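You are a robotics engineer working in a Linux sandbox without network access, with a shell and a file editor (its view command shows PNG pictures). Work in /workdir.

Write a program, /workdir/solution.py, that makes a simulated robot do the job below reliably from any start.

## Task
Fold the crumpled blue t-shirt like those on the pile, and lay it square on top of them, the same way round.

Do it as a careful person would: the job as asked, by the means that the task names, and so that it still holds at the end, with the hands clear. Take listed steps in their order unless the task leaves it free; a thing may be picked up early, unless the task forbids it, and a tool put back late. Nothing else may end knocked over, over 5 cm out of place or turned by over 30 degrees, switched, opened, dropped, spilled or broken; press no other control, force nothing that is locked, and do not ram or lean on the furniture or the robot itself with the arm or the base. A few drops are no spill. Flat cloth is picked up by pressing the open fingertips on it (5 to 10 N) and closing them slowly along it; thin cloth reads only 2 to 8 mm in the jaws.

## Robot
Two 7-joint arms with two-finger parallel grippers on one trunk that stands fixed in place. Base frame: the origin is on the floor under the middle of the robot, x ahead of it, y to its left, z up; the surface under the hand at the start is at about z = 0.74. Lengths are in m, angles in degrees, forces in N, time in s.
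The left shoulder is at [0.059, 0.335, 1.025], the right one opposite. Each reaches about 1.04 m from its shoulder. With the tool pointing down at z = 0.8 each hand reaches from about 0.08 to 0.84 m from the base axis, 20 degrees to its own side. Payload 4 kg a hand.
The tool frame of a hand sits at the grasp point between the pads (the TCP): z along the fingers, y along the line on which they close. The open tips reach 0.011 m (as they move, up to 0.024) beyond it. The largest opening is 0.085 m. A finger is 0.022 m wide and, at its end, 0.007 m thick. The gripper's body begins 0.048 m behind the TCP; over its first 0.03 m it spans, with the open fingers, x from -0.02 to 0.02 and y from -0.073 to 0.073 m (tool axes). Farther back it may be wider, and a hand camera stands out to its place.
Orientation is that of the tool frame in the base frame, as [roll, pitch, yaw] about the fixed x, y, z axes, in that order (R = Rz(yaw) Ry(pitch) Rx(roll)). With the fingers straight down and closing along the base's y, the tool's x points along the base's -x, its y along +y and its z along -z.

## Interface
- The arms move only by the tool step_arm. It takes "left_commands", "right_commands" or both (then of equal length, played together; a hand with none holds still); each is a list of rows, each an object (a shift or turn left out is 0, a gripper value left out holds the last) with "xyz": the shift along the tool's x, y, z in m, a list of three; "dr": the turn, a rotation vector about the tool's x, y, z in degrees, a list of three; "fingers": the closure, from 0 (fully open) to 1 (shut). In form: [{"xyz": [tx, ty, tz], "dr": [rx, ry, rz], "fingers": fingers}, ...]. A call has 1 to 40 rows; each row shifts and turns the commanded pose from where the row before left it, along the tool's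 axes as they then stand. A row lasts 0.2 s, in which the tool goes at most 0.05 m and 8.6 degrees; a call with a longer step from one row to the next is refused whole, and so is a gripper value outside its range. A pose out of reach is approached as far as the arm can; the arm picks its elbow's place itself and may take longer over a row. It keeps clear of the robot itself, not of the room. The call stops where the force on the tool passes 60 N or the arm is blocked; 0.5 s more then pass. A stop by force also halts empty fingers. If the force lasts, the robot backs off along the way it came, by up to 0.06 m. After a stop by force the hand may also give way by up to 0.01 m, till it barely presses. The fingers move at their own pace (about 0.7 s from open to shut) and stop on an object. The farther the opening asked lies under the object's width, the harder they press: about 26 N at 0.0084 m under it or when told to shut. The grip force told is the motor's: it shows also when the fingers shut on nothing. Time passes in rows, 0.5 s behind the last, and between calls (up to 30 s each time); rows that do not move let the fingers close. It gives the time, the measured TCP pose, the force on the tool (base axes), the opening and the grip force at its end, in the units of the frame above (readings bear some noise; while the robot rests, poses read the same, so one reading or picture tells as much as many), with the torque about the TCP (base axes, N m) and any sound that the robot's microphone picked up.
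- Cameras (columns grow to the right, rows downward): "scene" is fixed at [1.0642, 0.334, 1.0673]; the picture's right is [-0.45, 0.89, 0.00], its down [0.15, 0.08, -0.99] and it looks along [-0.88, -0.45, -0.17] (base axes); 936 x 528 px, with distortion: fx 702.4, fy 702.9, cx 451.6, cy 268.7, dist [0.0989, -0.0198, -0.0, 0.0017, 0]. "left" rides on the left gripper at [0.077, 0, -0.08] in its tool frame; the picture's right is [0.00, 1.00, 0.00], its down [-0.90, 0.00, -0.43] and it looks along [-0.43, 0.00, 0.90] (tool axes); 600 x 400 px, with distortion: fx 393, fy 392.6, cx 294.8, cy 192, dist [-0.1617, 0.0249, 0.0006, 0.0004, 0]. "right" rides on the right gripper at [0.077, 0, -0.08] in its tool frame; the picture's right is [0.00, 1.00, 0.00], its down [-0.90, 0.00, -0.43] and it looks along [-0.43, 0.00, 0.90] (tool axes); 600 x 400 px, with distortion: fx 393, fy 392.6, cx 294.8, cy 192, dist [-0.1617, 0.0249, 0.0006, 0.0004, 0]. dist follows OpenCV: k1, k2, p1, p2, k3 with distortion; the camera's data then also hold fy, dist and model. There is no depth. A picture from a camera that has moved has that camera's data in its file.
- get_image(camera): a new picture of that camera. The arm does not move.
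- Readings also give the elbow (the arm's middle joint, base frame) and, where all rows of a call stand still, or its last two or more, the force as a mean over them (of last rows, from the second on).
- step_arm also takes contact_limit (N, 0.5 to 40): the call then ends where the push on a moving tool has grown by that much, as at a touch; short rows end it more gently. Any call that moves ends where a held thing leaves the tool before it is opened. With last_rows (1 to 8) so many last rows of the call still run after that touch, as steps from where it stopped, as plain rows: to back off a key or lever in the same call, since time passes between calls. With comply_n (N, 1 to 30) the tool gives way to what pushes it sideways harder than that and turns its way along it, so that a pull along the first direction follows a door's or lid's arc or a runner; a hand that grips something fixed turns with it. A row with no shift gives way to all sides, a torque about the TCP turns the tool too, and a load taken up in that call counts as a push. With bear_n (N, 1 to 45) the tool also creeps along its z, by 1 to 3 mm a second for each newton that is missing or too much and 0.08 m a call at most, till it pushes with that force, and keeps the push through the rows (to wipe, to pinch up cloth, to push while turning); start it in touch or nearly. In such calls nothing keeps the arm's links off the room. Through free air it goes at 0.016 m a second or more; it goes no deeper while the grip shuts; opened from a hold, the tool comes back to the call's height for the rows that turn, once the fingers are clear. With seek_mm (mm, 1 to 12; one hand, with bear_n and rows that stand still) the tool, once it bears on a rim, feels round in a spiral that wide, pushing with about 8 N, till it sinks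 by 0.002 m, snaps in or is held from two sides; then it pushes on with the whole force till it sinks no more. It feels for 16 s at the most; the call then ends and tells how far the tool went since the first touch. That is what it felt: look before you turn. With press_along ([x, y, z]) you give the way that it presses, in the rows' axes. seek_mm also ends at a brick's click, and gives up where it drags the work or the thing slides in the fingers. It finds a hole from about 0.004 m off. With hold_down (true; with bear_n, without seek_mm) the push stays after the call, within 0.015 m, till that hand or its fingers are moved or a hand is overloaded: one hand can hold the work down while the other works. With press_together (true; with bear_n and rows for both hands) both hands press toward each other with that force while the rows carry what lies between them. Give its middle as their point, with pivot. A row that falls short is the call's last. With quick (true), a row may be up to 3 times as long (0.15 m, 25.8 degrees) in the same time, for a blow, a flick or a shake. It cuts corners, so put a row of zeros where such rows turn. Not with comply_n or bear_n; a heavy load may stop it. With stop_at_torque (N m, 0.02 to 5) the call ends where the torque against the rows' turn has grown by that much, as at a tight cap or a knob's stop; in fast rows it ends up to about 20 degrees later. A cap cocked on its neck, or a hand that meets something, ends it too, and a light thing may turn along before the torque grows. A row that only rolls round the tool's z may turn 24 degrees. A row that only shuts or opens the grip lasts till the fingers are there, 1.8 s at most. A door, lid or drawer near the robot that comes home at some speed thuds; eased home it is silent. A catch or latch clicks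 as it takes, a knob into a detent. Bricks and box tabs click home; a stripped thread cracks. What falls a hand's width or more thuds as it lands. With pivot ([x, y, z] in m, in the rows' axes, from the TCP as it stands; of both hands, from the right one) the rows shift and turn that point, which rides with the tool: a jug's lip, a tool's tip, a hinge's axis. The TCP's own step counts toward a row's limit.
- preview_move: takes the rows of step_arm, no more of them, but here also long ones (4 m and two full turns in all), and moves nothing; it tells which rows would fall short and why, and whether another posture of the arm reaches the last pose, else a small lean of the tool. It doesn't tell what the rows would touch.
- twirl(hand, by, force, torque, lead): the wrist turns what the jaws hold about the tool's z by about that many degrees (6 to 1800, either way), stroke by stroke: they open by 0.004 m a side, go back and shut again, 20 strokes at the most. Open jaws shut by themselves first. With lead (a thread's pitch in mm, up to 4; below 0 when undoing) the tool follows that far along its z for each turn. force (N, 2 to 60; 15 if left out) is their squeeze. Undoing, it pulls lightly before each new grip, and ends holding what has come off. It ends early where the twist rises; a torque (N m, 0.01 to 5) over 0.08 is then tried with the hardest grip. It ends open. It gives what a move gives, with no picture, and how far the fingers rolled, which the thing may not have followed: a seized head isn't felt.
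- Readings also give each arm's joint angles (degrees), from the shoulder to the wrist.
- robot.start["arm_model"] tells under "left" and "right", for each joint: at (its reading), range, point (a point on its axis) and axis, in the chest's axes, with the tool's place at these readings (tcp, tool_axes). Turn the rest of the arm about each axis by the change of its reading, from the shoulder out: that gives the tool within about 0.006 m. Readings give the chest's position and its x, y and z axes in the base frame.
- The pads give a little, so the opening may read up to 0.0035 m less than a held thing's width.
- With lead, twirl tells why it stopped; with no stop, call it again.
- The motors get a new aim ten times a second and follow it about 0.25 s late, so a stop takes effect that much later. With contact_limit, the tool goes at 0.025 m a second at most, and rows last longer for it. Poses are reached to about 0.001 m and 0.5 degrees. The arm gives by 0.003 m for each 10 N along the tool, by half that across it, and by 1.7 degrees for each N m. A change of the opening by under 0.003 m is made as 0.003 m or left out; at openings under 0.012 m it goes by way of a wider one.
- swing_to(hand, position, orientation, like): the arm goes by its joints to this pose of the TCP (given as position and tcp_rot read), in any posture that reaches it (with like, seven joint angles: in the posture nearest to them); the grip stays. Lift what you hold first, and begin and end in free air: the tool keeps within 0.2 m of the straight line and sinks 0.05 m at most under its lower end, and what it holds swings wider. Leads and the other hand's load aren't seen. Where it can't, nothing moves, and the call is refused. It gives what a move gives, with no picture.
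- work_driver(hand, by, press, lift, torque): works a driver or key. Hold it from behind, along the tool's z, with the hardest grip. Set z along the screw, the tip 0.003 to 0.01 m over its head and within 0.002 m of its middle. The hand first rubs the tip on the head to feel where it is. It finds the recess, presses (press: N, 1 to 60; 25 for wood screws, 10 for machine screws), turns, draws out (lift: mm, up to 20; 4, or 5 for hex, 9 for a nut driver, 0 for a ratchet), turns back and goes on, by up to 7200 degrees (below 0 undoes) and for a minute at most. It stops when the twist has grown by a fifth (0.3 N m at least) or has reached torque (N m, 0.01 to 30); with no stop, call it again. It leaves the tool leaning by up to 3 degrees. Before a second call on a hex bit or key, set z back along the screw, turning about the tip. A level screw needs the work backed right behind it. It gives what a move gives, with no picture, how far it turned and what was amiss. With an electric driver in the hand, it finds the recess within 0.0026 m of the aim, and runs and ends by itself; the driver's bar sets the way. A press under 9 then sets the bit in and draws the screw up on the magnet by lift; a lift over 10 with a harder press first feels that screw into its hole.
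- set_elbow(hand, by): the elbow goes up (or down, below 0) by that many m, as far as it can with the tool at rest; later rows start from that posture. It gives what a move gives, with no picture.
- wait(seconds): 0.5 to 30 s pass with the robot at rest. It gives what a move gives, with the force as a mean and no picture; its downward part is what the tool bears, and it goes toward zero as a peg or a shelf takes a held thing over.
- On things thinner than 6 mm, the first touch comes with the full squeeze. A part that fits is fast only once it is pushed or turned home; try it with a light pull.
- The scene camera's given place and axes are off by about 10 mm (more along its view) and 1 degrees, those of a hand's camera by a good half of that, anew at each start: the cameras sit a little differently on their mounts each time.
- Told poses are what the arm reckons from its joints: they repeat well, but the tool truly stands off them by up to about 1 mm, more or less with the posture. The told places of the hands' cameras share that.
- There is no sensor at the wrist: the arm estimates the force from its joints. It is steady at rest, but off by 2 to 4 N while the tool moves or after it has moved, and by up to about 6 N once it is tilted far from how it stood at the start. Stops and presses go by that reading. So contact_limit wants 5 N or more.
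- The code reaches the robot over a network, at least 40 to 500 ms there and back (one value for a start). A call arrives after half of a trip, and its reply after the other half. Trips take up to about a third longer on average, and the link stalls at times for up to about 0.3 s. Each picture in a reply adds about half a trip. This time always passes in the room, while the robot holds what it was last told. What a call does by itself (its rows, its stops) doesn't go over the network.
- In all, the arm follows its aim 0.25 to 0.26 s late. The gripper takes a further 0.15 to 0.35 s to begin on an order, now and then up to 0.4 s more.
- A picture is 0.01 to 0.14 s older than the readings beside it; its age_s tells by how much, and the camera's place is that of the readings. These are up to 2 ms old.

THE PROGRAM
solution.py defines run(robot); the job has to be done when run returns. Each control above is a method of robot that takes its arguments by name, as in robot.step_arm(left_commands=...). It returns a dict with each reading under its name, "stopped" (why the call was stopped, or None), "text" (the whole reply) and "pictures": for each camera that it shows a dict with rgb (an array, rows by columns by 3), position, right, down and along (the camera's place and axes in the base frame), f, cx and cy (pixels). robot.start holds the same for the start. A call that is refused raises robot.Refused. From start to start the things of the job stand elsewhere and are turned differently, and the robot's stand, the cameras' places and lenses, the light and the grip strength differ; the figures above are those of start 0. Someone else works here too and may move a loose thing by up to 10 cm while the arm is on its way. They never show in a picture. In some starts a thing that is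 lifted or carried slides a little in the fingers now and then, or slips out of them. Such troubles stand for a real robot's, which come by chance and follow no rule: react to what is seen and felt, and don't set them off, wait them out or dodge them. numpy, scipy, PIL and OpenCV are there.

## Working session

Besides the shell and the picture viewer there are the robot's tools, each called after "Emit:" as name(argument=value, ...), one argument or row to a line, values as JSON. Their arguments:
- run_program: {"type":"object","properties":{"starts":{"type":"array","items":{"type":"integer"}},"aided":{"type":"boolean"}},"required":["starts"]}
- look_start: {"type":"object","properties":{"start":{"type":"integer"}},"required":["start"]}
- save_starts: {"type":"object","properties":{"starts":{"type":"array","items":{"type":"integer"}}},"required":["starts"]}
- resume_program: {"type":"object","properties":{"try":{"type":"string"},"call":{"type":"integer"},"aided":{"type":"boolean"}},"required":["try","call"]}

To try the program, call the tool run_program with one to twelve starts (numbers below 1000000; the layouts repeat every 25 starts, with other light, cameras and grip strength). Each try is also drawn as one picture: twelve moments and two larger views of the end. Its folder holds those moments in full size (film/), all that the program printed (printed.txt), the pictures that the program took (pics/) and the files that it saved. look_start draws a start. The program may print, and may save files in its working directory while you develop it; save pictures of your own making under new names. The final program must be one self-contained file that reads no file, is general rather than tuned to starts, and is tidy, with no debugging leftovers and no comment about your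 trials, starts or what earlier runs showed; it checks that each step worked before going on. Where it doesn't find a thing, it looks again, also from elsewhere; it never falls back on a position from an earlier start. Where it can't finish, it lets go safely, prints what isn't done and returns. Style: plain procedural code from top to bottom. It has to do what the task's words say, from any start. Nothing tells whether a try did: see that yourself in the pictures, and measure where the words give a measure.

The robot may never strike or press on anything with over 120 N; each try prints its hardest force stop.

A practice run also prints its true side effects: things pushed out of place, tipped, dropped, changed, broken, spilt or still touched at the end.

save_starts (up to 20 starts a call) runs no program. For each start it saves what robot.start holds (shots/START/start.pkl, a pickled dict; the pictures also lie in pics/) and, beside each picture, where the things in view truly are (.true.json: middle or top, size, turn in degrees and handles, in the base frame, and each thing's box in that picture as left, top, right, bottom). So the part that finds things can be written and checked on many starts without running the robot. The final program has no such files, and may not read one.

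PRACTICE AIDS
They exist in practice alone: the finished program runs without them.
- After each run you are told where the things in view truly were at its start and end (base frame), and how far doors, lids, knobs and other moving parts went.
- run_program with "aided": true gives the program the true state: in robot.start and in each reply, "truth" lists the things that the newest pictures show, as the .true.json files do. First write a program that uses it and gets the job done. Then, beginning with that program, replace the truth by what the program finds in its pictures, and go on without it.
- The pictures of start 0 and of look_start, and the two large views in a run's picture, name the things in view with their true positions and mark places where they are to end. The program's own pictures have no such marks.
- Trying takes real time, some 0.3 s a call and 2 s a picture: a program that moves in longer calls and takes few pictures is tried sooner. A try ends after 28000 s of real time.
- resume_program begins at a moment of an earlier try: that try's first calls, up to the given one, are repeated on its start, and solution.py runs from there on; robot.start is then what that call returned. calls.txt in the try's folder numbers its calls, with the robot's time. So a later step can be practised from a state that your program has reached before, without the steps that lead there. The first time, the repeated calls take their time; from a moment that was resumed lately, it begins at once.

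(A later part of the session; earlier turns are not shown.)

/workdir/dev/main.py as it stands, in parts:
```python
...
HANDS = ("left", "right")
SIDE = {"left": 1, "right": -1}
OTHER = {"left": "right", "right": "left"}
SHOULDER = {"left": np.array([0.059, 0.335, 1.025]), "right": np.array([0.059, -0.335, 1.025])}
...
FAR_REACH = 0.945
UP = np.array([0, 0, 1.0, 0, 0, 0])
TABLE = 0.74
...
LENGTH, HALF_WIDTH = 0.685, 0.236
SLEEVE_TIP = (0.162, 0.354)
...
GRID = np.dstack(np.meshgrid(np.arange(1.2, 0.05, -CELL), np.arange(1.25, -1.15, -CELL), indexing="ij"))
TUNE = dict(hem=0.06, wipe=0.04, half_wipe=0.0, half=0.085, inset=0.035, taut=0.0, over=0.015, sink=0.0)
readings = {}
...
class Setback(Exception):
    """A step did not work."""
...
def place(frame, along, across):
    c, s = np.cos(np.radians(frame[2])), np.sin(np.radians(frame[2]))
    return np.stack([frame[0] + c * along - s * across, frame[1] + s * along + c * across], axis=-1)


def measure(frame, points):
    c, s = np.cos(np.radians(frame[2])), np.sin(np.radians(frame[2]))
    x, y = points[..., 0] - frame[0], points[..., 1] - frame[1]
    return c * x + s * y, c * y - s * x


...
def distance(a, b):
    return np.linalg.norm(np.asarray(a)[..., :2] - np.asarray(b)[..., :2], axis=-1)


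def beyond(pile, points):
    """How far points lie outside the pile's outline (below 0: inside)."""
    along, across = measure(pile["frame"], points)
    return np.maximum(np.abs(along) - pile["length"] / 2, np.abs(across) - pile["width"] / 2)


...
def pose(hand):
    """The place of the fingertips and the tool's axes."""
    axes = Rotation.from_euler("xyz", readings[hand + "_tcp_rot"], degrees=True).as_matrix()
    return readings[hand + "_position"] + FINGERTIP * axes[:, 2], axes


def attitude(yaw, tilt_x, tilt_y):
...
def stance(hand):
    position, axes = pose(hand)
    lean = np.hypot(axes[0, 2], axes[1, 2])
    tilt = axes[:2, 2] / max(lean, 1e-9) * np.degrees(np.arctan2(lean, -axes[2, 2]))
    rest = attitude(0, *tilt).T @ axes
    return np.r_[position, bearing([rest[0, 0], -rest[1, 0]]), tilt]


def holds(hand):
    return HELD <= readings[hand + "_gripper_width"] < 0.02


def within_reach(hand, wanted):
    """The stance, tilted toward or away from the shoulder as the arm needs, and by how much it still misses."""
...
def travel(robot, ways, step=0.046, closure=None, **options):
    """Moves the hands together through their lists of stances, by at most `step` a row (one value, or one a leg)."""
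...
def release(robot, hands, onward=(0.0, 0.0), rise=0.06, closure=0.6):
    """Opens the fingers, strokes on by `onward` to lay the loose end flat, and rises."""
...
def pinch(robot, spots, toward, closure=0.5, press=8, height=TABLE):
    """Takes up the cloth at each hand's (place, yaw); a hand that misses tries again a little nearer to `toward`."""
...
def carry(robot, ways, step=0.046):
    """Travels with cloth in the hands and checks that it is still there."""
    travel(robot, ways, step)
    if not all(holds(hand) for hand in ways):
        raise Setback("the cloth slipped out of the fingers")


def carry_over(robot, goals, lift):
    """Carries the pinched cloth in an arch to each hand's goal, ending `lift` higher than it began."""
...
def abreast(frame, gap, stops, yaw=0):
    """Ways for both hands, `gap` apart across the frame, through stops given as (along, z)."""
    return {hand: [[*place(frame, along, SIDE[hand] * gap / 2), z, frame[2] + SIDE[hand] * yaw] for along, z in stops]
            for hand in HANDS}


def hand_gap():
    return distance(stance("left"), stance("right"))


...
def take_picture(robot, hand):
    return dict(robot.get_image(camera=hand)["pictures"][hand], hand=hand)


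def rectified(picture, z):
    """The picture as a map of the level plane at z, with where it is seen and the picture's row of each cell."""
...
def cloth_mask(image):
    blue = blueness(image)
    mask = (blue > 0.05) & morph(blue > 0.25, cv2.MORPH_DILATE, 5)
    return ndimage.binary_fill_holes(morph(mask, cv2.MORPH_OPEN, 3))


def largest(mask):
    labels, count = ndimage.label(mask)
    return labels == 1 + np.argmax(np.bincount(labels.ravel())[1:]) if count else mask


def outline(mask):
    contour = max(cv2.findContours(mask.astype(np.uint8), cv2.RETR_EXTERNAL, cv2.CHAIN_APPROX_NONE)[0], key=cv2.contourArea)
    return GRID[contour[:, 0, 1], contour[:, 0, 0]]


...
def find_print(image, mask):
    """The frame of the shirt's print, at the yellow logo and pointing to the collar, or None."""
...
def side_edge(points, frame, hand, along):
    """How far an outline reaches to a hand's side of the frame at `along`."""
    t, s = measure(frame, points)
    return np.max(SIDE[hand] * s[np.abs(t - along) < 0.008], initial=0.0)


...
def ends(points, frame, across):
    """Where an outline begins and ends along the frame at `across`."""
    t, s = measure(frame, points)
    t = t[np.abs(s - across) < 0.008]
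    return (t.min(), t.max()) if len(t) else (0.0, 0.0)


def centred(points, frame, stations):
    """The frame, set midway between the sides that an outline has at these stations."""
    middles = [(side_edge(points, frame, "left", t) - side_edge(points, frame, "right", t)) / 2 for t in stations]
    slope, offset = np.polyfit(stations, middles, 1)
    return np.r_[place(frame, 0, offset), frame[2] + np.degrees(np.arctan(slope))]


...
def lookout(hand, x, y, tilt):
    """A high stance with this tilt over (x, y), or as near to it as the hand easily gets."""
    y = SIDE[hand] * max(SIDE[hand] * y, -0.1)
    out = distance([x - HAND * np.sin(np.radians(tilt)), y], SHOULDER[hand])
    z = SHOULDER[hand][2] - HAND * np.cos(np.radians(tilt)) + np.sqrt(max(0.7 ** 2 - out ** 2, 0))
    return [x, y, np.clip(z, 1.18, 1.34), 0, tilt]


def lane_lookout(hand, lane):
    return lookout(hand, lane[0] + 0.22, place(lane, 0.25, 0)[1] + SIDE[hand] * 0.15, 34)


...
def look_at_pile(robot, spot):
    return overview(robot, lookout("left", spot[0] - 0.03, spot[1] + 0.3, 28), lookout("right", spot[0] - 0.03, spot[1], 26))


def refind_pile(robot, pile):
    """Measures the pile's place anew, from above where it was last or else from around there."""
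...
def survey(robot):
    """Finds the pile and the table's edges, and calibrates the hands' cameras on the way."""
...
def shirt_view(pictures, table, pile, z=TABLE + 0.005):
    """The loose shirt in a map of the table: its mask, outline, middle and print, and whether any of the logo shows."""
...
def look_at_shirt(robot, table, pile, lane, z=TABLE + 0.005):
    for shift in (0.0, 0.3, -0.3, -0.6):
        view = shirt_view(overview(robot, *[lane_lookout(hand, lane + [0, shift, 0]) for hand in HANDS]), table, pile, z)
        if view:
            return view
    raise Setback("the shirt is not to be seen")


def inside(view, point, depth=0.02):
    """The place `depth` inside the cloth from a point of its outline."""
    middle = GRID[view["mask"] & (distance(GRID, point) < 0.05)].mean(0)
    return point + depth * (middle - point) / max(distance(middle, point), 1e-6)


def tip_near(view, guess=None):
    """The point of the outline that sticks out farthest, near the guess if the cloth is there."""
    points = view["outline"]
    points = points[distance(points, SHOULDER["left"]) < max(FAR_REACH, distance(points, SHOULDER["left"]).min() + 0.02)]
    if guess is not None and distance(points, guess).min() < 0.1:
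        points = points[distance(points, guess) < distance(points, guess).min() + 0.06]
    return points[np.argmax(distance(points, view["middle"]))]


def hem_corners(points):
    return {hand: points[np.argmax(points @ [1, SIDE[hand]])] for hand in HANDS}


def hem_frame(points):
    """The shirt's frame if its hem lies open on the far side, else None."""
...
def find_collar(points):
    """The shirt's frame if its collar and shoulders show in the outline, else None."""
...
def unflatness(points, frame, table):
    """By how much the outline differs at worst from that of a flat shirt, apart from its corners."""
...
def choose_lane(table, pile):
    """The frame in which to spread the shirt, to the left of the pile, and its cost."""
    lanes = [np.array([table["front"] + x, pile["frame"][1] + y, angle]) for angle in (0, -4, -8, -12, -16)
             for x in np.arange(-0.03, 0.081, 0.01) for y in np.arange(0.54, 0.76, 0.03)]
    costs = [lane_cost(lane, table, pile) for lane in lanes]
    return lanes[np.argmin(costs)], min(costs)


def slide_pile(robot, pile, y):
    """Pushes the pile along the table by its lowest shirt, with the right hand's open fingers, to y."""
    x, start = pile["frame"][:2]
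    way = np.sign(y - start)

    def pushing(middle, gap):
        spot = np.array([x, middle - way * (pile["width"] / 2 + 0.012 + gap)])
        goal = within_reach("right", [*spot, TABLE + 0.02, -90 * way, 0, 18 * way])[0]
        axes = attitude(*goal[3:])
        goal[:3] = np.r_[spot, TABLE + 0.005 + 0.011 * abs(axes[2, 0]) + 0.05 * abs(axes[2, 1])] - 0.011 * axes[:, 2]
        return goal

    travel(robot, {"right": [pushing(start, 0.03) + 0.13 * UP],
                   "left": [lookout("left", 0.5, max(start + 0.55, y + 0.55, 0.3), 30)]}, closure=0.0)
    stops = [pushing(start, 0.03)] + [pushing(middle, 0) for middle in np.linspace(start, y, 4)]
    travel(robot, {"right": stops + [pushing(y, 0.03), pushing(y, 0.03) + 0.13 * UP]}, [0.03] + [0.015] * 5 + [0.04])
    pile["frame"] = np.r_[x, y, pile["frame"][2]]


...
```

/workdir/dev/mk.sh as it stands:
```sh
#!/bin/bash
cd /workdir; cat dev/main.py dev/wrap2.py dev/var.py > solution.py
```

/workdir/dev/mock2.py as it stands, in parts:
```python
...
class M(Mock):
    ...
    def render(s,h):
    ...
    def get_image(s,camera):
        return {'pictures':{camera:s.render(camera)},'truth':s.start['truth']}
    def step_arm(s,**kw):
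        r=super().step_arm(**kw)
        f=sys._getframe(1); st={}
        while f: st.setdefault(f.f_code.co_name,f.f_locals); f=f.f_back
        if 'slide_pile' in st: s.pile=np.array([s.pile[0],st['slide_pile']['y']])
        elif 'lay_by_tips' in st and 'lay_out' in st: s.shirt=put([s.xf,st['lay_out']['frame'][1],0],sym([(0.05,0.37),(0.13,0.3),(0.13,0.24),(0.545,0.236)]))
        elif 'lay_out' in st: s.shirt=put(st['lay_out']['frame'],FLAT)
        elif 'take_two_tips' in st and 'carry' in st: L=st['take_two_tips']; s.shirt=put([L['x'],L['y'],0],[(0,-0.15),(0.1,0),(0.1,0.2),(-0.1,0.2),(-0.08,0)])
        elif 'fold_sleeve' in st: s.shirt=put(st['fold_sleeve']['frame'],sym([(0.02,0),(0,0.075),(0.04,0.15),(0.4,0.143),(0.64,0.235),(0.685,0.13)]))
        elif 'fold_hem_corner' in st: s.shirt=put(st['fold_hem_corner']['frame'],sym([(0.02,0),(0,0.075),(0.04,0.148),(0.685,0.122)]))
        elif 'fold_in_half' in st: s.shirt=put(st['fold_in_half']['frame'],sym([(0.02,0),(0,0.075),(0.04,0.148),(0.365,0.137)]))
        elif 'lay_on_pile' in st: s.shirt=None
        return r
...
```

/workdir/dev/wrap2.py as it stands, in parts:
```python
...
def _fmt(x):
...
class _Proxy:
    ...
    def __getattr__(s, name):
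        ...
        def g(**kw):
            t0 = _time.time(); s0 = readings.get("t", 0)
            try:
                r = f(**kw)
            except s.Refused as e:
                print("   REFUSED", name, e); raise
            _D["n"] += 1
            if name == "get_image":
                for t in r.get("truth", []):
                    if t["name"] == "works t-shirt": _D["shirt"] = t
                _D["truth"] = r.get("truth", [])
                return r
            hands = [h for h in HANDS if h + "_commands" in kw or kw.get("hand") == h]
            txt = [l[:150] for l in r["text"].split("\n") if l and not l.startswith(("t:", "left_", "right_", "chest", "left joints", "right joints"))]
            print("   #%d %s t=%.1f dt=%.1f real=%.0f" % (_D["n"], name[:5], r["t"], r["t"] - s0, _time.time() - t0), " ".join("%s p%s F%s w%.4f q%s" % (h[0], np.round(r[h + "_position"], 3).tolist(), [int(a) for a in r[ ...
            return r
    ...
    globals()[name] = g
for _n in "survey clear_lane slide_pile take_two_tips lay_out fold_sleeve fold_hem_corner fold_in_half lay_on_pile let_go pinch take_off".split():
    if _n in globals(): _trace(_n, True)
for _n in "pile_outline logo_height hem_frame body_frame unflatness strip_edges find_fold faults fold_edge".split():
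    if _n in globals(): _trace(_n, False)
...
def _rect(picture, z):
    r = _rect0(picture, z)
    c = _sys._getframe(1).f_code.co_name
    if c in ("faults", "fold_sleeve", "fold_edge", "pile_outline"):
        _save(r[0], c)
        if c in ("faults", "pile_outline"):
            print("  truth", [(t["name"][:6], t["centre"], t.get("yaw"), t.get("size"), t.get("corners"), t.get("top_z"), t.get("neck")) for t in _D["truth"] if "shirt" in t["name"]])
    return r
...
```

```bash
cd /workdir; cat > dev/edit2.py <<'E'
s=open('dev/main.py').read()
i=s.index('def slide_pile(')
s=s[:i]+'''def shift_for_lane(table, pile):
    """How far to push the pile to the right (below 0) if that gives the arms a much better lane, else 0."""
    x, y, angle = pile["frame"]
    aside = min(max(-0.4, table["right"] + pile["width"] / 2 + 0.02), y)
    gain = choose_lane(table, pile)[1] - choose_lane(table, dict(pile, frame=[x, aside, angle]))[1]
    return aside - y if gain > 0.025 else 0.0


def shift_for_reach(pile):
    """How far to push the pile to the left for the left hand to reach over it."""
    x, y = place(pile["frame"], pile["length"] / 2 + 0.02, 0.105) - SHOULDER["left"][:2]
    return -y - np.sqrt(0.95 ** 2 - x ** 2) if np.hypot(x, y) > 0.98 else 0.0


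def pushing(hand, spot, way):
    """A stance with both open fingertips low over the table, leaning the `way` (along y) as far as the arm allows."""
    for tilt_x, lean in ((0, 20), (0, 14), (0, 7), (0, 0), (3, 0), (6, 0)):
        z = TABLE - 0.008 + 0.046 * np.sin(np.radians(tilt_x)) + 0.011 * np.sin(np.radians(lean))
        goal = np.r_[spot, z, -90 * way, tilt_x, way * lean]
        if np.allclose(within_reach(hand, goal)[0], goal):
            break
    return goal


def slide_pile(robot, pile, shift):
    """Pushes the pile by its lowest shirt till it stands `shift` to the left of where it was found."""
    for _ in range(4):
        push = shift - pile["shift"]
        if abs(push) < 0.012:
            return
        refind_pile(robot, pile)
        x, y = pile["frame"][:2]
        way = np.sign(push)
        edge = y - way * (pile["width"] / 2 - 0.005)
        hand = "left" if edge + push / 2 > 0 else "right"
        stops = [pushing(hand, [x, edge + along], way) for along in [-0.045 * way, *np.linspace(0, push, 4), push - 0.04 * way]]
        aside = SIDE[hand] * min(SIDE[hand] * (edge + push / 2) - 0.65, -0.3)
        travel(robot, {hand: [stops[0] + 0.15 * UP], OTHER[hand]: [lookout(OTHER[hand], 0.5, aside, 30)]}, closure=0.0)
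        travel(robot, {hand: stops + [stops[-1] + 0.15 * UP]}, [0.03] + [0.015] * 5 + [0.04])
        pile.update(frame=pile["frame"] + [0, push, 0], shift=shift)
        refind_pile(robot, pile)
        pile["shift"] += pile["frame"][1] - y - push
    raise Setback("the pile does not slide")


# Spreading the shirt

def lay_out(robot, frame, hang, run_up, span):
    """Lifts what both hands hold over the frame's origin, draws it taut and lays it down while moving `run_up` along."""
    gap = hand_gap() - 0.01
    ways = abreast(frame, gap, [(0, TABLE + hang + 0.03)])
    for hand in HANDS:
        ways[hand] = [stance(hand) + 0.15 * UP, np.r_[(stance(hand)[:2] + ways[hand][0][:2]) / 2, TABLE + hang - 0.07], ways[hand][0]]
    carry(robot, ways)
    if span > gap + 0.005:
        travel(robot, abreast(frame, span, [(0, TABLE + hang + 0.03)]), contact_limit=6)
    way = np.sign(run_up)
    carry(robot, abreast(frame, hand_gap() - 0.02, [(way * 0.06, TABLE + hang - 0.05), (run_up / 2, TABLE + 0.48 * hang - 0.02),
                                                    (run_up - way * 0.05, TABLE + 0.05), (run_up, TABLE + 0.018)]), 0.04)
    corner = stance("right")[:2]
    release(robot, HANDS)
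    return corner


def lay_by_tips(robot, table, pile, lane):
    frame = [table["front"] + 0.55, max(lane[1], pile["frame"][1] + 0.56), 0]
    return lay_out(robot, frame, 0.45, -0.49, 0.76)


def take_two_tips(robot, view, tip, table, pile, lane):
    """Lifts a tip with the left hand, drags the shirt out and takes the tip that trails behind with the right."""
    x, y = table["front"] + 0.2, lane[1]
    travel(robot, {"right": [[0.42, min(y - 0.55, tip[1] - 0.4, -0.335), 1.1]]})
    pinch(robot, {"left": (inside(view, tip), -20)}, view["middle"], 0.4)
    carry(robot, {"left": [stance("left") + 0.25 * UP, [x, y - 0.19, 1.52, -40], [x, y - 0.15, 1.49, -40], [x, y + 0.29, 1.13, -20, 20]]})
    travel(robot, {"right": [[x + 0.05, y - 0.22, 1.18, 0, 30]]}, closure=0.0)
    view = shirt_view([take_picture(robot, "right")], table, pile)
    if view is None:
        raise Setback("the end of the shirt is not to be seen")
    points = view["outline"]
    tip = points[np.argmax(distance(points, [x, y + 0.6]))]
    pinch(robot, {"right": (inside(view, tip), 10)}, np.array([x, y + 0.29]), 0.4)


def take_sleeves(robot, view, guess, table, pile, lane):
    """Takes the sleeves so that the shirt will lie on its face or, where they can't be told, any two tips."""
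    collar = find_collar(view["outline"])
    if collar is not None:
        face = -1 if view["logo"] else 1
        tips = {hand: tip_near(view, hand, place(collar, SLEEVE_TIP[0], face * SIDE[hand] * SLEEVE_TIP[1])) for hand in HANDS}
        if tips["left"][1] - tips["right"][1] > 0.35:
            return pinch(robot, {hand: (inside(view, tips[hand]), 0) for hand in HANDS}, view["middle"], 0.4)
        guess = tips["left"]
    take_two_tips(robot, view, tip_near(view, "left", guess), table, pile, lane)


def spread_shirt(robot, table, pile, lane):
    """Works the shirt until it lies flat on its face in the lane, collar toward the robot; gives its view and frame."""
    guess, hem_lays = None, 0
    for _ in range(TUNE.get("moves", 10)):
        view = look_at_shirt(robot, table, pile, lane)
        frame = hem_frame(view["outline"])
        if frame is None or view["print"] is not None or hem_lays > 2:
            take_sleeves(robot, view, guess, table, pile, lane)
            guess, hem_lays = lay_by_tips(robot, table, pile, lane), 0
        elif distance(frame, lane) < 0.1 and unflatness(view["outline"], frame, table) < 0.022:
            return view, frame
        else:
            corners = hem_corners(view["outline"])
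            pinch(robot, {hand: (inside(view, corners[hand], 0.03), 0) for hand in HANDS}, view["middle"])
            guess, hem_lays = lay_out(robot, lane, LENGTH - 0.045, LENGTH - 0.02, 2 * HALF_WIDTH), hem_lays + 1
    raise Setback("the shirt does not lie flat")


# Folding

def fold_sleeve(robot, hand, view, frame, pile):
    """Folds a sleeve in, watching the fold with the other hand's camera to bring it to the pile's width."""
    half = pile["width"] / 2
    reach = side_edge(view["outline"], frame, hand, 0.15) - 0.02
    pinch(robot, {hand: (place(frame, 0.15, SIDE[hand] * reach), frame[2])}, view["middle"])
    carry_over(robot, {hand: place(frame, 0.15, SIDE[hand] * (2 * half - reach + 0.045))}, 0.02)
    inward = np.r_[place(frame, 0, -SIDE[hand]) - frame[:2], 0, 0, 0, 0]
    cloth = GRID[cloth_mask(rectified(take_picture(robot, OTHER[hand]), TABLE + 0.008)[0]) & (beyond(pile, GRID) > 0.05)]
    edge = np.median([side_edge(cloth, frame, hand, along) for along in np.linspace(0.2, 0.28, 5)])
    carry(robot, {hand: [stance(hand) + inward * np.clip(2 * (edge - half), 0, 0.08)]}, 0.02)
    release(robot, [hand])
    travel(robot, {hand: [[*place(frame, 0.2, SIDE[hand] * 0.2), 1.0], lane_lookout(hand, frame)]}, closure=0.0)


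def fold_hem_corner(robot, hand, view, frame):
    """Folds a corner of the hem in, farther than the sleeve, so that the flap stays shut when the shirt hangs."""
    t, s = measure(frame, view["outline"])
    corner = view["outline"][np.argmax(SIDE[hand] * s + 0.4 * t)]
    pinch(robot, {hand: (inside(view, corner, 0.03), 0)}, view["middle"])
    carry_over(robot, {hand: place(frame, LENGTH - 0.02, SIDE[hand] * TUNE["hem"])}, 0.012)
    release(robot, [hand], (place(frame, 0, -SIDE[hand]) - frame[:2]) * TUNE["wipe"])
    travel(robot, {hand: [[*place(frame, 0.4, SIDE[hand] * 0.32), 0.95]]}, closure=0.5)


def fold_sides(robot, view, frame, table, pile, lane):
    """Folds both sides in, so that a strip as wide as the pile is left; gives its view."""
    for hand in HANDS:
        fold_sleeve(robot, hand, view, frame, pile)
    view = look_at_shirt(robot, table, pile, lane)
    for hand in HANDS:
        fold_hem_corner(robot, hand, view, frame)
    view = look_at_shirt(robot, table, pile, lane)
    excess = widths(view["outline"], frame, np.linspace(0.09, LENGTH - 0.035, 9)) - pile["width"]
    if excess[:5].min() < -0.045 or excess.max() > 0.035:
        raise Setback("the sides did not fold straight")
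    return view


def fold_in_half(robot, view, frame, pile):
    """Brings the hem up toward the shoulders, so that the shirt is as long as the pile."""
    points = view["outline"]
    hem = np.median([ends(points, frame, across)[1] for across in (-0.08, 0, 0.08)]) - 0.025
    edges = {hand: SIDE[hand] * (side_edge(points, frame, hand, hem - 0.02) - 0.02) for hand in HANDS}
    pinch(robot, {hand: (place(frame, hem, edges[hand]), 0) for hand in HANDS}, view["middle"])
    along = 2 * pile["length"] - hem + TUNE["half"]
    carry_over(robot, {hand: place(frame, along, edges[hand] - SIDE[hand] * 0.004) for hand in HANDS}, 0.025)
    release(robot, HANDS, (frame[:2] - place(frame, 1, 0)) * TUNE["half_wipe"])


def find_fold(points, frame, pile):
    """The frame in the middle of the folded shirt's far edge, and the shirt's width there."""
    length = np.median([ends(points, frame, across)[1] for across in np.linspace(-0.09, 0.09, 7)])
    if abs(length - pile["length"]) > 0.035:
        raise Setback("the shirt did not fold to the pile's length")
    near_fold = length - np.array([0.03, 0.05, 0.07])
    frame = centred(points, frame, np.r_[0.07, 0.1, 0.13, near_fold])
    return np.r_[place(frame, length, 0), frame[2]], np.median(widths(points, frame, near_fold))


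# Stacking

def lay_on_pile(robot, fold, width, pile):
    """Lifts the shirt by its fold and drapes it face up on the pile, collar first."""
    across = width / 2 - TUNE["inset"]
    pinch(robot, {hand: (place(fold, -0.02, SIDE[hand] * across), fold[2] + SIDE[hand] * 90) for hand in HANDS},
          place(fold, -0.2, 0), 0.2, 12)
    gap, far, top = hand_gap() + TUNE["taut"], pile["length"] / 2, pile["top"]
    carry(robot, abreast(fold, gap, [(-0.05, TABLE + 0.1), (-0.28, TABLE + 0.33), (-0.28, top + 0.4)], 90), 0.04)
    carry(robot, abreast(pile["frame"], gap, [(far + TUNE["over"], top + 0.4)], 90), 0.03)
    pile["covered"] = True
    carry(robot, abreast(pile["frame"], gap, [(far + TUNE["over"], top + 0.35 - TUNE["sink"]), (far - 0.05, top + 0.3), (0, top + 0.185),
                                              (0.05 - far, top + 0.05), (0.02 - far, top + 0.02)], 90), 0.025)
    release(robot, HANDS)


def misfit_on_pile(robot, pile):
    """How far the shirt sticks out over the pile, and how far its print is shifted and turned from the pile's."""
    image = rectified(look_at_pile(robot, pile["frame"][:2])[1], pile["top"] + 0.015)[0]
    mask = largest(cloth_mask(image) & (beyond(pile, GRID) < 0.2))
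    mark = find_print(image, mask)
    if mark is None:
        return np.inf, np.inf, np.inf
    shift = np.subtract(measure(pile["frame"], mark), pile["logo"]) - [0.015, 0]
    return beyond(pile, outline(mask)).max(), np.abs(shift).max(), abs(mark[2] - pile["frame"][2])


def take_off(robot, pile, lane):
    """Lifts the shirt off the pile by a shoulder and sets it down in the lane."""
    pile["covered"] = False
    pinch(robot, {"right": (place(pile["frame"], 0.11, 0.1), 0)}, pile["frame"][:2], height=pile["top"] + 0.005)
    x, y = place(lane, 0.25, 0)
    travel(robot, {"left": [lookout("left", 0.45, y + 0.6, 30)]})
    carry(robot, {"right": [stance("right") + 0.2 * UP, [*pile["frame"][:2], 1.48], [x, y, 1.42], [x, y + 0.1, TABLE + 0.12]]})
    release(robot, ["right"])


def let_go(robot, lane):
    """Sets down over the lane whatever the hands still hold, opens them and lifts them clear."""
    holding = [hand for hand in HANDS if holds(hand)]
    try:
        if holding and max(stance(hand)[2] for hand in holding) > TABLE + 0.1:
            shift = np.r_[place(lane, 0.3, 0) - np.mean([stance(hand)[:2] for hand in holding], axis=0), 0, 0, 0, 0]
            goals = {hand: stance(hand) + shift + UP * max(1.0 - stance(hand)[2], 0) for hand in HANDS}
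            travel(robot, {hand: [goal, np.r_[goal[:2], TABLE + 0.06, goal[3]] if hand in holding else goal]
                           for hand, goal in goals.items()})
    except Setback:
        pass
    release(robot, HANDS, rise=0.1)


def fold_and_stack(robot, table, pile, lane):
    view, frame = spread_shirt(robot, table, pile, lane)
    view = fold_sides(robot, view, frame, table, pile, lane)
    fold_in_half(robot, view, frame, pile)
    slide_pile(robot, pile, pile["shift"] + shift_for_reach(pile))
    refind_pile(robot, pile)
    fold, width = find_fold(look_at_shirt(robot, table, pile, lane, TABLE + 0.015)["outline"], frame, pile)
    lay_on_pile(robot, fold, width, pile)
    overhang, shift, turn = misfit_on_pile(robot, pile)
    if overhang > 0.015 or shift > 0.022 or turn > 6:
        raise Setback("the shirt does not lie square on the pile")


def run(robot):
    readings.update(robot.start)
    try:
        table, pile = survey(robot)
    except Setback as setback:
        print(f"The shirt is not folded: {setback}.")
        return
    pile.update(shift=0.0, covered=False)
    aside = shift_for_lane(table, pile)
    lane = choose_lane(table, dict(pile, frame=pile["frame"] + [0, aside, 0]))[0]
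    trouble = "no time was left"
    while trouble and readings["t"] < PATIENCE:
        try:
            if pile["covered"]:
                take_off(robot, pile, lane)
            slide_pile(robot, pile, aside)
            fold_and_stack(robot, table, pile, lane)
            trouble = None
        except Setback as setback:
            trouble = str(setback)
            print(f"Setback: {trouble}.")
            let_go(robot, lane)
    try:
        slide_pile(robot, pile, 0.0)
    except Setback as setback:
        let_go(robot, lane)
        print(f"The pile may not be back in its place: {setback}.")
    print(f"The job is not done: {trouble}." if trouble else "The shirt lies folded on the pile.")
'''
a=s.index('def tip_near'); b=s.index('def hem_corners')
s=s[:a]+'''def tip_near(view, hand, guess):
    """The point of the outline within a hand's reach that sticks out farthest, near the guess if the cloth is there."""
    points = view["outline"]
    points = points[distance(points, SHOULDER[hand]) < max(FAR_REACH, distance(points, SHOULDER[hand]).min() + 0.02)]
    if guess is not None and distance(points, guess).min() < 0.1:
        points = points[distance(points, guess) < distance(points, guess).min() + 0.06]
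    return points[np.argmax(distance(points, view["middle"]))]


'''+s[b:]
open('dev/main.py','w').write(s)

w=open('dev/wrap2.py').read()
w=w.replace('"survey clear_lane slide_pile take_two_tips','"survey slide_pile take_two_tips').replace('"pile_outline logo_height hem_frame body_frame unflatness strip_edges find_fold faults fold_edge"','"pile_outline logo_height hem_frame find_collar unflatness find_fold misfit_on_pile shift_for_lane shift_for_reach choose_lane"')
w=w.replace('("faults", "fold_sleeve", "fold_edge", "pile_outline")','("misfit_on_pile", "fold_sleeve", "pile_outline")').replace('("faults", "pile_outline")','("misfit_on_pile", "pile_outline")')
w=w.replace('''"%s p%s F%s w%.4f q%s" % (h[0], np.round(r[h + "_position"], 3).tolist(),''','''"%s p%s%s F%s w%.4f q%s" % (h[0], np.round(_st(r, h)[:3], 3).tolist(), np.round(_st(r, h)[3:]).astype(int).tolist(),''')
w=w.replace('''            return r
        return g
def _trace''','''            f = _sys._getframe(1); names = []
            while f: names.append(f.f_code.co_name); f = f.f_back
            if "lay_on_pile" in names and "carry" in names: s.r.get_image(camera="scene")
            return r
        return g
def _st(r, h):
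    old = dict(readings); readings.update(r); x = stance(h); readings.clear(); readings.update(old); return x
_w0 = widths
def widths(points, frame, stations):
    if _sys._getframe(1).f_code.co_name in ("fold_sides", "find_fold"):
        st = stations if len(stations) > 3 else np.r_[0.07, 0.13, 0.2, 0.27, stations[0]]
        print("  edges", _fmt(np.array([[side_edge(points, frame, h, t) for t in st] for h in HANDS])), "len", _fmt(np.array([ends(points, frame, a)[1] for a in (-0.09, 0, 0.09)])))
    return _w0(points, frame, stations)
def _trace''')
open('dev/wrap2.py','w').write(w)
m=open('dev/mock2.py').read()
m=m.replace("""if 'slide_pile' in st: s.pile=np.array([s.pile[0],st['slide_pile']['y']])""","""if 'slide_pile' in st:
            L=st['slide_pile']
            if 'stops' in L and 'refind_pile' not in st: s.pile=np.array([s.pile[0],L['y']+L['push']])""")
m=m.replace("^< clear_lane\\\\|^> slide\\\\|^setback","^< shift\\\\|^< choose\\\\|^Setback\\\\|^The")
open('dev/mock2.py','w').write(m)
E
python3 dev/edit2.py; cat > dev/var.py <<'E'
def _variant(n):
    global PATIENCE
    PATIENCE = 150
    k = n // 25
    TUNE.update(moves=5, hem=[0.06, 0.08][k % 2], half=0.085, half_wipe=[0.0, 0.04][k // 2 % 2], **[dict(over=0.012, sink=0.0), dict(over=0.03, sink=0.03)][k // 4 % 2])
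E
bash dev/mk.sh; grep -n "SHORT" dev/mock2.py | cut -c1-250; (python3 dev/mock2.py 0 1 2 5 6 7 9 10 > /tmp/a.txt 2>&1 & python3 dev/mock2.py 12 13 14 15 16 17 18 19 20 > /tmp/b.txt 2>&1; wait); cat /tmp/a.txt /tmp/b.txt
```

```text
60:        print(a,'t=%.0f'%m.t,'xf %.2f'%m.xf,m.p0,flush=True); os.system("grep  'SHORT\\|Error\\|^< shift\\|^< choose\\|^Setback\\|^The\\|REFUSED' log.txt | sed 's/ t=.*\\[.\\(left\\|right\\) SHORT/ \\1 SHORT/' | cut -c1-170 | head -12")
EXC UnboundLocalError("cannot access local variable 'f' where it is not associated with a value")
0 t=0 xf 0.30 [ 0.539 -0.44 ]
UnboundLocalError: cannot access local variable 'f' where it is not associated with a value
EXC UnboundLocalError("cannot access local variable 'f' where it is not associated with a value")
1 t=0 xf 0.25 [ 0.489 -0.19 ]
UnboundLocalError: cannot access local variable 'f' where it is not associated with a value
EXC UnboundLocalError("cannot access local variable 'f' where it is not associated with a value")
2 t=0 xf 0.25 [ 0.489 -0.39 ]
UnboundLocalError: cannot access local variable 'f' where it is not associated with a value
EXC UnboundLocalError("cannot access local variable 'f' where it is not associated with a value")
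5 t=0 xf 0.35 [ 0.589 -0.54 ]
UnboundLocalError: cannot access local variable 'f' where it is not associated with a value
EXC UnboundLocalError("cannot access local variable 'f' where it is not associated with a value")
6 t=0 xf 0.20 [ 0.439 -0.34 ]
UnboundLocalError: cannot access local variable 'f' where it is not associated with a value
EXC UnboundLocalError("cannot access local variable 'f' where it is not associated with a value")
7 t=0 xf 0.30 [ 0.539 -0.64 ]
UnboundLocalError: cannot access local variable 'f' where it is not associated with a value
EXC UnboundLocalError("cannot access local variable 'f' where it is not associated with a value")
9 t=0 xf 0.20 [ 0.439 -0.44 ]
UnboundLocalError: cannot access local variable 'f' where it is not associated with a value
EXC UnboundLocalError("cannot access local variable 'f' where it is not associated with a value")
10 t=0 xf 0.20 [0.439 0.06 ]
UnboundLocalError: cannot access local variable 'f' where it is not associated with a value
EXC UnboundLocalError("cannot access local variable 'f' where it is not associated with a value")
12 t=0 xf 0.20 [ 0.439 -0.54 ]
UnboundLocalError: cannot access local variable 'f' where it is not associated with a value
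EXC UnboundLocalError("cannot access local variable 'f' where it is not associated with a value")
13 t=0 xf 0.30 [ 0.539 -0.54 ]
UnboundLocalError: cannot access local variable 'f' where it is not associated with a value
EXC UnboundLocalError("cannot access local variable 'f' where it is not associated with a value")
14 t=0 xf 0.25 [ 0.489 -0.09 ]
UnboundLocalError: cannot access local variable 'f' where it is not associated with a value
EXC UnboundLocalError("cannot access local variable 'f' where it is not associated with a value")
15 t=0 xf 0.35 [ 0.589 -0.69 ]
UnboundLocalError: cannot access local variable 'f' where it is not associated with a value
EXC UnboundLocalError("cannot access local variable 'f' where it is not associated with a value")
16 t=0 xf 0.35 [ 0.589 -0.29 ]
UnboundLocalError: cannot access local variable 'f' where it is not associated with a value
EXC UnboundLocalError("cannot access local variable 'f' where it is not associated with a value")
17 t=0 xf 0.25 [ 0.489 -0.29 ]
UnboundLocalError: cannot access local variable 'f' where it is not associated with a value
EXC UnboundLocalError("cannot access local variable 'f' where it is not associated with a value")
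18 t=0 xf 0.25 [ 0.489 -0.59 ]
UnboundLocalError: cannot access local variable 'f' where it is not associated with a value
EXC UnboundLocalError("cannot access local variable 'f' where it is not associated with a value")
19 t=0 xf 0.35 [ 0.589 -0.64 ]
UnboundLocalError: cannot access local variable 'f' where it is not associated with a value
EXC UnboundLocalError("cannot access local variable 'f' where it is not associated with a value")
20 t=0 xf 0.20 [ 0.439 -0.74 ]
UnboundLocalError: cannot access local variable 'f' where it is not associated with a value
```

```bash
cd /workdir; python3 - <<'E'
w=open('dev/wrap2.py').read()
w=w.replace('''f = _sys._getframe(1); names = []
            while f: names.append(f.f_code.co_name); f = f.f_back''','''fr = _sys._getframe(1); names = []
            while fr: names.append(fr.f_code.co_name); fr = fr.f_back''')
open('dev/wrap2.py','w').write(w)
m=open('dev/mock2.py').read()
m=m.replace("        return {'pictures':{camera:s.render(camera)}","        if camera=='scene': return {}\n        return {'pictures':{camera:s.render(camera)}")
open('dev/mock2.py','w').write(m)
E
bash dev/mk.sh; (python3 dev/mock2.py 0 1 2 5 6 7 9 10 > /tmp/a.txt 2>&1 & python3 dev/mock2.py 12 13 14 15 16 17 18 19 20 > /tmp/b.txt 2>&1; wait); cat /tmp/a.txt /tmp/b.txt
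```

```text
0 t=180 xf 0.30 [ 0.539 -0.44 ]
< choose_lane ([0.3, 0.1, -4.0], 0.024)
< choose_lane ([0.3, 0.1, -4.0], 0.024)
< shift_for_lane 0.000
< choose_lane ([0.3, 0.1, -4.0], 0.024)
< shift_for_reach 0.000
The shirt lies folded on the pile.
1 t=180 xf 0.25 [ 0.489 -0.19 ]
< choose_lane ([0.25, 0.38, -16.0], 0.023)
< choose_lane ([0.25, 0.17, -8.0], 0.010)
< shift_for_lane 0.000
< choose_lane ([0.25, 0.38, -16.0], 0.023)
< shift_for_reach 0.000
The shirt lies folded on the pile.
2 t=181 xf 0.25 [ 0.489 -0.39 ]
< choose_lane ([0.25, 0.15, -4.0], 0.010)
< choose_lane ([0.25, 0.17, -8.0], 0.010)
< shift_for_lane 0.000
< choose_lane ([0.25, 0.15, -4.0], 0.010)
< shift_for_reach 0.000
The shirt lies folded on the pile.
5 t=206 xf 0.35 [ 0.589 -0.54 ]
< choose_lane ([0.32, 0.0, 0.0], 0.057)
< choose_lane ([0.32, 0.0, 0.0], 0.057)
< shift_for_lane 0.000
< choose_lane ([0.32, 0.0, 0.0], 0.057)
< shift_for_reach 0.168
The shirt lies folded on the pile.
6 t=181 xf 0.20 [ 0.439 -0.34 ]
< choose_lane ([0.2, 0.26, -8.0], 0.008)
< choose_lane ([0.2, 0.26, -8.0], 0.008)
< shift_for_lane 0.000
< choose_lane ([0.2, 0.26, -8.0], 0.008)
< shift_for_reach 0.000
The shirt lies folded on the pile.
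7 t=209 xf 0.30 [ 0.539 -0.64 ]
< choose_lane ([0.3, 0.02, 0.0], 0.021)
< choose_lane ([0.3, 0.02, 0.0], 0.021)
< shift_for_lane 0.000
< choose_lane ([0.3, 0.02, 0.0], 0.021)
< shift_for_reach 0.214
The shirt lies folded on the pile.
9 t=182 xf 0.20 [ 0.439 -0.44 ]
< choose_lane ([0.2, 0.25, -8.0], 0.008)
< choose_lane ([0.2, 0.25, -8.0], 0.008)
< shift_for_lane 0.000
< choose_lane ([0.2, 0.25, -8.0], 0.008)
< shift_for_reach 0.000
The shirt lies folded on the pile.
10 t=209 xf 0.20 [0.439 0.06 ]
< choose_lane ([0.17, 0.6, -16.0], 0.104)
< choose_lane ([0.2, 0.38, -16.0], 0.016)
< shift_for_lane -0.250
< choose_lane ([0.2, 0.38, -16.0], 0.016)
   #72 step_ right SHORT row 6 0.003 0 [34. 83. 11.  3. -9. 59. -8.]']
< shift_for_reach 0.000
The shirt lies folded on the pile.
12 t=180 xf 0.20 [ 0.439 -0.54 ]
< choose_lane ([0.24, 0.0, 0.0], 0.000)
< choose_lane ([0.24, 0.0, 0.0], 0.000)
< shift_for_lane 0.000
< choose_lane ([0.24, 0.0, 0.0], 0.000)
< shift_for_reach 0.000
The shirt lies folded on the pile.
13 t=204 xf 0.30 [ 0.539 -0.54 ]
< choose_lane ([0.3, -0.0, 0.0], 0.020)
< choose_lane ([0.3, -0.0, 0.0], 0.020)
< shift_for_lane 0.000
< choose_lane ([0.3, -0.0, 0.0], 0.020)
< shift_for_reach 0.114
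The shirt lies folded on the pile.
14 t=209 xf 0.25 [ 0.489 -0.09 ]
< choose_lane ([0.23, 0.48, -16.0], 0.041)
< choose_lane ([0.25, 0.23, -12.0], 0.012)
< shift_for_lane -0.250
< choose_lane ([0.25, 0.23, -12.0], 0.012)
< shift_for_reach 0.000
The shirt lies folded on the pile.
15 t=213 xf 0.35 [ 0.589 -0.69 ]
< choose_lane ([0.32, 0.0, 0.0], 0.057)
< choose_lane ([0.32, 0.0, 0.0], 0.057)
< shift_for_lane 0.000
< choose_lane ([0.32, 0.0, 0.0], 0.057)
< shift_for_reach 0.321
The shirt lies folded on the pile.
16 t=206 xf 0.35 [ 0.589 -0.29 ]
< choose_lane ([0.32, 0.25, 0.0], 0.162)
< choose_lane ([0.32, 0.14, 0.0], 0.105)
< shift_for_lane -0.110
< choose_lane ([0.32, 0.14, 0.0], 0.105)
   #71 step_ right SHORT row 7 0.007 0 [ 29.  92.  48.   9. -43.  27.  -9.]']
   #72 step_ right SHORT row 1 0.006 0 [ 31.  93.  66.   9. -61.  28.  -9.]']
< shift_for_reach 0.000
The shirt lies folded on the pile.
17 t=180 xf 0.25 [ 0.489 -0.29 ]
< choose_lane ([0.25, 0.28, -12.0], 0.016)
< choose_lane ([0.25, 0.17, -8.0], 0.010)
< shift_for_lane 0.000
< choose_lane ([0.25, 0.28, -12.0], 0.016)
< shift_for_reach 0.000
The shirt lies folded on the pile.
18 t=206 xf 0.25 [ 0.489 -0.59 ]
< choose_lane ([0.25, 0.01, 0.0], 0.001)
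< choose_lane ([0.25, 0.01, 0.0], 0.001)
< shift_for_lane 0.000
< choose_lane ([0.25, 0.01, 0.0], 0.001)
< shift_for_reach 0.115
The shirt lies folded on the pile.
19 t=210 xf 0.35 [ 0.589 -0.64 ]
< choose_lane ([0.32, -0.01, 0.0], 0.057)
< choose_lane ([0.32, -0.01, 0.0], 0.057)
< shift_for_lane 0.000
< choose_lane ([0.32, -0.01, 0.0], 0.057)
< shift_for_reach 0.268
The shirt lies folded on the pile.
20 t=211 xf 0.20 [ 0.439 -0.74 ]
< choose_lane ([0.25, -0.02, 0.0], 0.002)
< choose_lane ([0.25, -0.02, 0.0], 0.002)
< shift_for_lane 0.000
< choose_lane ([0.25, -0.02, 0.0], 0.002)
< shift_for_reach 0.224
The shirt lies folded on the pile.
```

```bash
cd /workdir; python3 - <<'E'
s=open('dev/main.py').read()
s=s.replace('''    aside = min(max(-0.4, table["right"] + pile["width"] / 2 + 0.02), y)
''','''    aside = max(y - 0.25, table["right"] + pile["width"] / 2 + 0.02)
''')
open('dev/main.py','w').write(s)
E
bash dev/mk.sh; (python3 dev/mock2.py 16 1 > /tmp/a.txt 2>&1 & python3 dev/mock2.py 10 0 > /tmp/b.txt 2>&1; wait); cat /tmp/a.txt /tmp/b.txt; grep -A4 '^> slide_pile' /tmp/mock/x_start16/log.txt | cut -c1-200 | head -30; grep -A9 'lay_on_pile' /tmp/mock/x_start0/log.txt | cut -c1-250
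```

```text
16 t=219 xf 0.35 [ 0.589 -0.29 ]
< choose_lane ([0.32, 0.25, 0.0], 0.162)
< choose_lane ([0.32, -0.0, 0.0], 0.063)
< shift_for_lane -0.250
< choose_lane ([0.32, -0.0, 0.0], 0.063)
< shift_for_reach 0.168
The shirt lies folded on the pile.
1 t=180 xf 0.25 [ 0.489 -0.19 ]
< choose_lane ([0.25, 0.38, -16.0], 0.023)
< choose_lane ([0.25, 0.13, -8.0], 0.008)
< shift_for_lane 0.000
< choose_lane ([0.25, 0.38, -16.0], 0.023)
< shift_for_reach 0.000
The shirt lies folded on the pile.
10 t=209 xf 0.20 [0.439 0.06 ]
< choose_lane ([0.17, 0.6, -16.0], 0.104)
< choose_lane ([0.2, 0.38, -16.0], 0.016)
< shift_for_lane -0.250
< choose_lane ([0.2, 0.38, -16.0], 0.016)
   #72 step_ right SHORT row 6 0.003 0 [34. 83. 11.  3. -9. 59. -8.]']
< shift_for_reach 0.000
The shirt lies folded on the pile.
0 t=180 xf 0.30 [ 0.539 -0.44 ]
< choose_lane ([0.3, 0.1, -4.0], 0.024)
< choose_lane ([0.3, 0.0, 0.0], 0.020)
< shift_for_lane 0.000
< choose_lane ([0.3, 0.1, -4.0], 0.024)
< shift_for_reach 0.000
The shirt lies folded on the pile.
> slide_pile t=16 call 11 -0.250
   #12 step_ t=16.8 dt=0.9 real=0 l p[0.559, 0.01, 1.248][0, 28, 0] F[0, 0, 0] w0.0850 q[42, 26, -1, 37, 19, 94, -38] r p[0.559, -0.29, 1.329][0, 26, 0] F[0, 0, 0] w0.0850 q[6, 15, 0, 36, 2, 102, -4] 
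  truth [('works ', [0.59, 0.13, 0.77], None, None, [[0.736, 0.115, 0.765], [0.553, 0.276, 0.741], [0.453, 0.045, 0.745], [0.508, -0.026, 0.745]], 0.843, [0.573, 0.161, 0.742]), ('folded', [0.589, -0.
< pile_outline {frame: [0.589, -0.29, -0.0], length: 0.370, width: 0.284, top: 0.797, logo: (-0.009, -0.000)}
   #15 step_ t=20.1 dt=3.3 real=0 l p[0.5, 0.372, 1.34][0, 30, 0] F[0, 0, 0] w0.0850 q[0, 2, 9, 52, -5, 95, 7] r p[0.589, -0.108, 0.886][90, 0, -20] F[0, 0, 0] w0.0850 q[29, 51, -6, 56, 21, 84, 51] 
--
> slide_pile t=164 call 80 -0.082
   #81 step_ t=167.8 dt=3.7 real=0 l p[0.559, -0.1, 1.18][0, 29, -1] F[0, 0, 0] w0.0850 q[52, 36, 2, 33, 20, 90, -46] r p[0.559, -0.54, 1.294][0, 26, 0] F[0, 0, 0] w0.0850 q[-25, 20, 12, 35, -19, 101,
  truth [('works ', [0.59, 0.13, 0.77], None, None, [[0.736, 0.115, 0.765], [0.553, 0.276, 0.741], [0.453, 0.045, 0.745], [0.508, -0.026, 0.745]], 0.843, [0.573, 0.161, 0.742]), ('folded', [0.589, -0.
< pile_outline {frame: [0.589, -0.54, 0.0], length: 0.370, width: 0.284, top: 0.797, logo: (-0.009, -0.000)}
   #84 step_ t=171.1 dt=3.3 real=0 l p[0.5, 0.3, 1.34][0, 30, 0] F[0, 0, 0] w0.0850 q[13, 2, 8, 52, 2, 95, -4] r p[0.589, -0.722, 0.885][-90, 3, 12] F[0, 0, 0] w0.0850 q[-40, 62, 7, 30, -17, 93, -46] 
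--
> slide_pile t=207 call 103 0.000
   #104 step_ t=207.7 dt=0.9 real=0 l p[0.559, -0.072, 1.186][0, 28, 0] F[0, 0, 0] w0.0850 q[48, 33, -2, 37, 22, 90, -46] r p[0.559, -0.372, 1.329][0, 26, 0] F[0, 0, 0] w0.0850 q[-9, 15, -4, 36, -1, 1
  truth [('works ', [0.59, 0.13, 0.77], None, None, [[0.736, 0.115, 0.765], [0.553, 0.276, 0.741], [0.453, 0.045, 0.745], [0.508, -0.026, 0.745]], 0.843, [0.573, 0.161, 0.742]), ('folded', [0.589, -0.
< pile_outline {frame: [0.589, -0.372, 0.0], length: 0.370, width: 0.284, top: 0.797, logo: (-0.009, -0.000)}
   #107 step_ t=211.0 dt=3.3 real=0 l p[0.5, 0.3, 1.34][0, 30, 0] F[0, 0, 0] w0.0850 q[12, 2, 7, 52, 2, 95, -4] r p[0.589, -0.554, 0.886][-90, 0, 20] F[0, 0, 0] w0.0850 q[-29, 50, 6, 56, -21, 85, -51]
> lay_on_pile t=156 call 78 0.279
> pinch t=156 call 78 {left: ([0.648, 0.181], 85.887), right: ([0.633, -0.028], -94.113)} [0.461, 0.089] 0.200 12
   #79 step_ t=159.6 dt=3.7 real=0 l p[0.648, 0.181, 0.749][86, 0, 0] F[0, 0, 0] w0.0680 q[16, 55, 4, 69, -4, 55, -96] r p[0.633, -0.028, 0.749][-94, 0, 0] F[0, 0, 0] w0.0680 q[29, 61, 3, 56, -3, 62, -119] 
   #80 step_ t=161.7 dt=2.1 real=0 l p[0.648, 0.181, 0.749][86, 0, 0] F[0, 0, 0] w0.0035 q[15, 55, 2, 68, -2, 55, -98] r p[0.633, -0.028, 0.749][-94, 0, 0] F[0, 0, 0] w0.0035 q[28, 61, 1, 56, -1, 62, -121] 
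   #81 step_ t=165.2 dt=3.5 real=0 l p[0.389, 0.2, 1.196][86, 0, 0] F[0, 0, 0] w0.0035 q[21, 6, 0, 67, 0, 105, -107] r p[0.374, -0.009, 1.196][-94, 2, 3] F[0, 0, 0] w0.0035 q[45, 18, 0, 52, 0, 105, -139] 
   #82 step_ t=170.3 dt=5.1 real=0 l p[0.738, -0.335, 1.196][90, 49, -48] F[0, 0, 0] w0.0035 q[44, 51, 0, 33, 0, 26, -133] r p[0.738, -0.545, 1.196][-90, 29, -9] F[0, 0, 0] w0.0035 q[-17, 36, 1, 30, -1, 82, -71] 
   #83 step_ t=175.4 dt=5.1 real=0 l p[0.374, -0.335, 0.816][90, 3, -7] F[0, 0, 0] w0.0035 q[64, 65, 0, 34, 0, 72, -154] r p[0.374, -0.545, 0.816][-90, 0, 0] F[0, 0, 0] w0.0035 q[-34, 27, 0, 116, 0, 36, -55] 
   #84 step_ t=176.9 dt=1.5 real=0 l p[0.374, -0.335, 0.876][90, 3, -7] F[0, 0, 0] w0.0340 q[64, 63, 0, 26, 0, 81, -154] r p[0.374, -0.545, 0.876][-90, 0, 0] F[0, 0, 0] w0.0340 q[-34, 20, 0, 111, 0, 47, -55] 
   #85 step_ t=180.4 dt=3.5 real=0 l p[0.51, -0.1, 1.194][0, 28, 0] F[0, 0, 0] w0.0850 q[54, 32, -2, 37, 24, 93, -51] r p[0.51, -0.44, 1.34][0, 26, 0] F[0, 0, 0] w0.0850 q[-23, 11, -5, 39, -7, 104, 14] 
  truth [('works ', [0.534, -0.022, 0.771], None, None, [[0.629, -0.133, 0.766], [0.608, 0.108, 0.742], [0.377, 0.01, 0.745], [0.368, -0.079, 0.745]], 0.843, [0.544, 0.011, 0.742]), ('folded', [0.539, -0.44, 0.789], -90.0, [0.286, 0.372, 0.02], None,
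```

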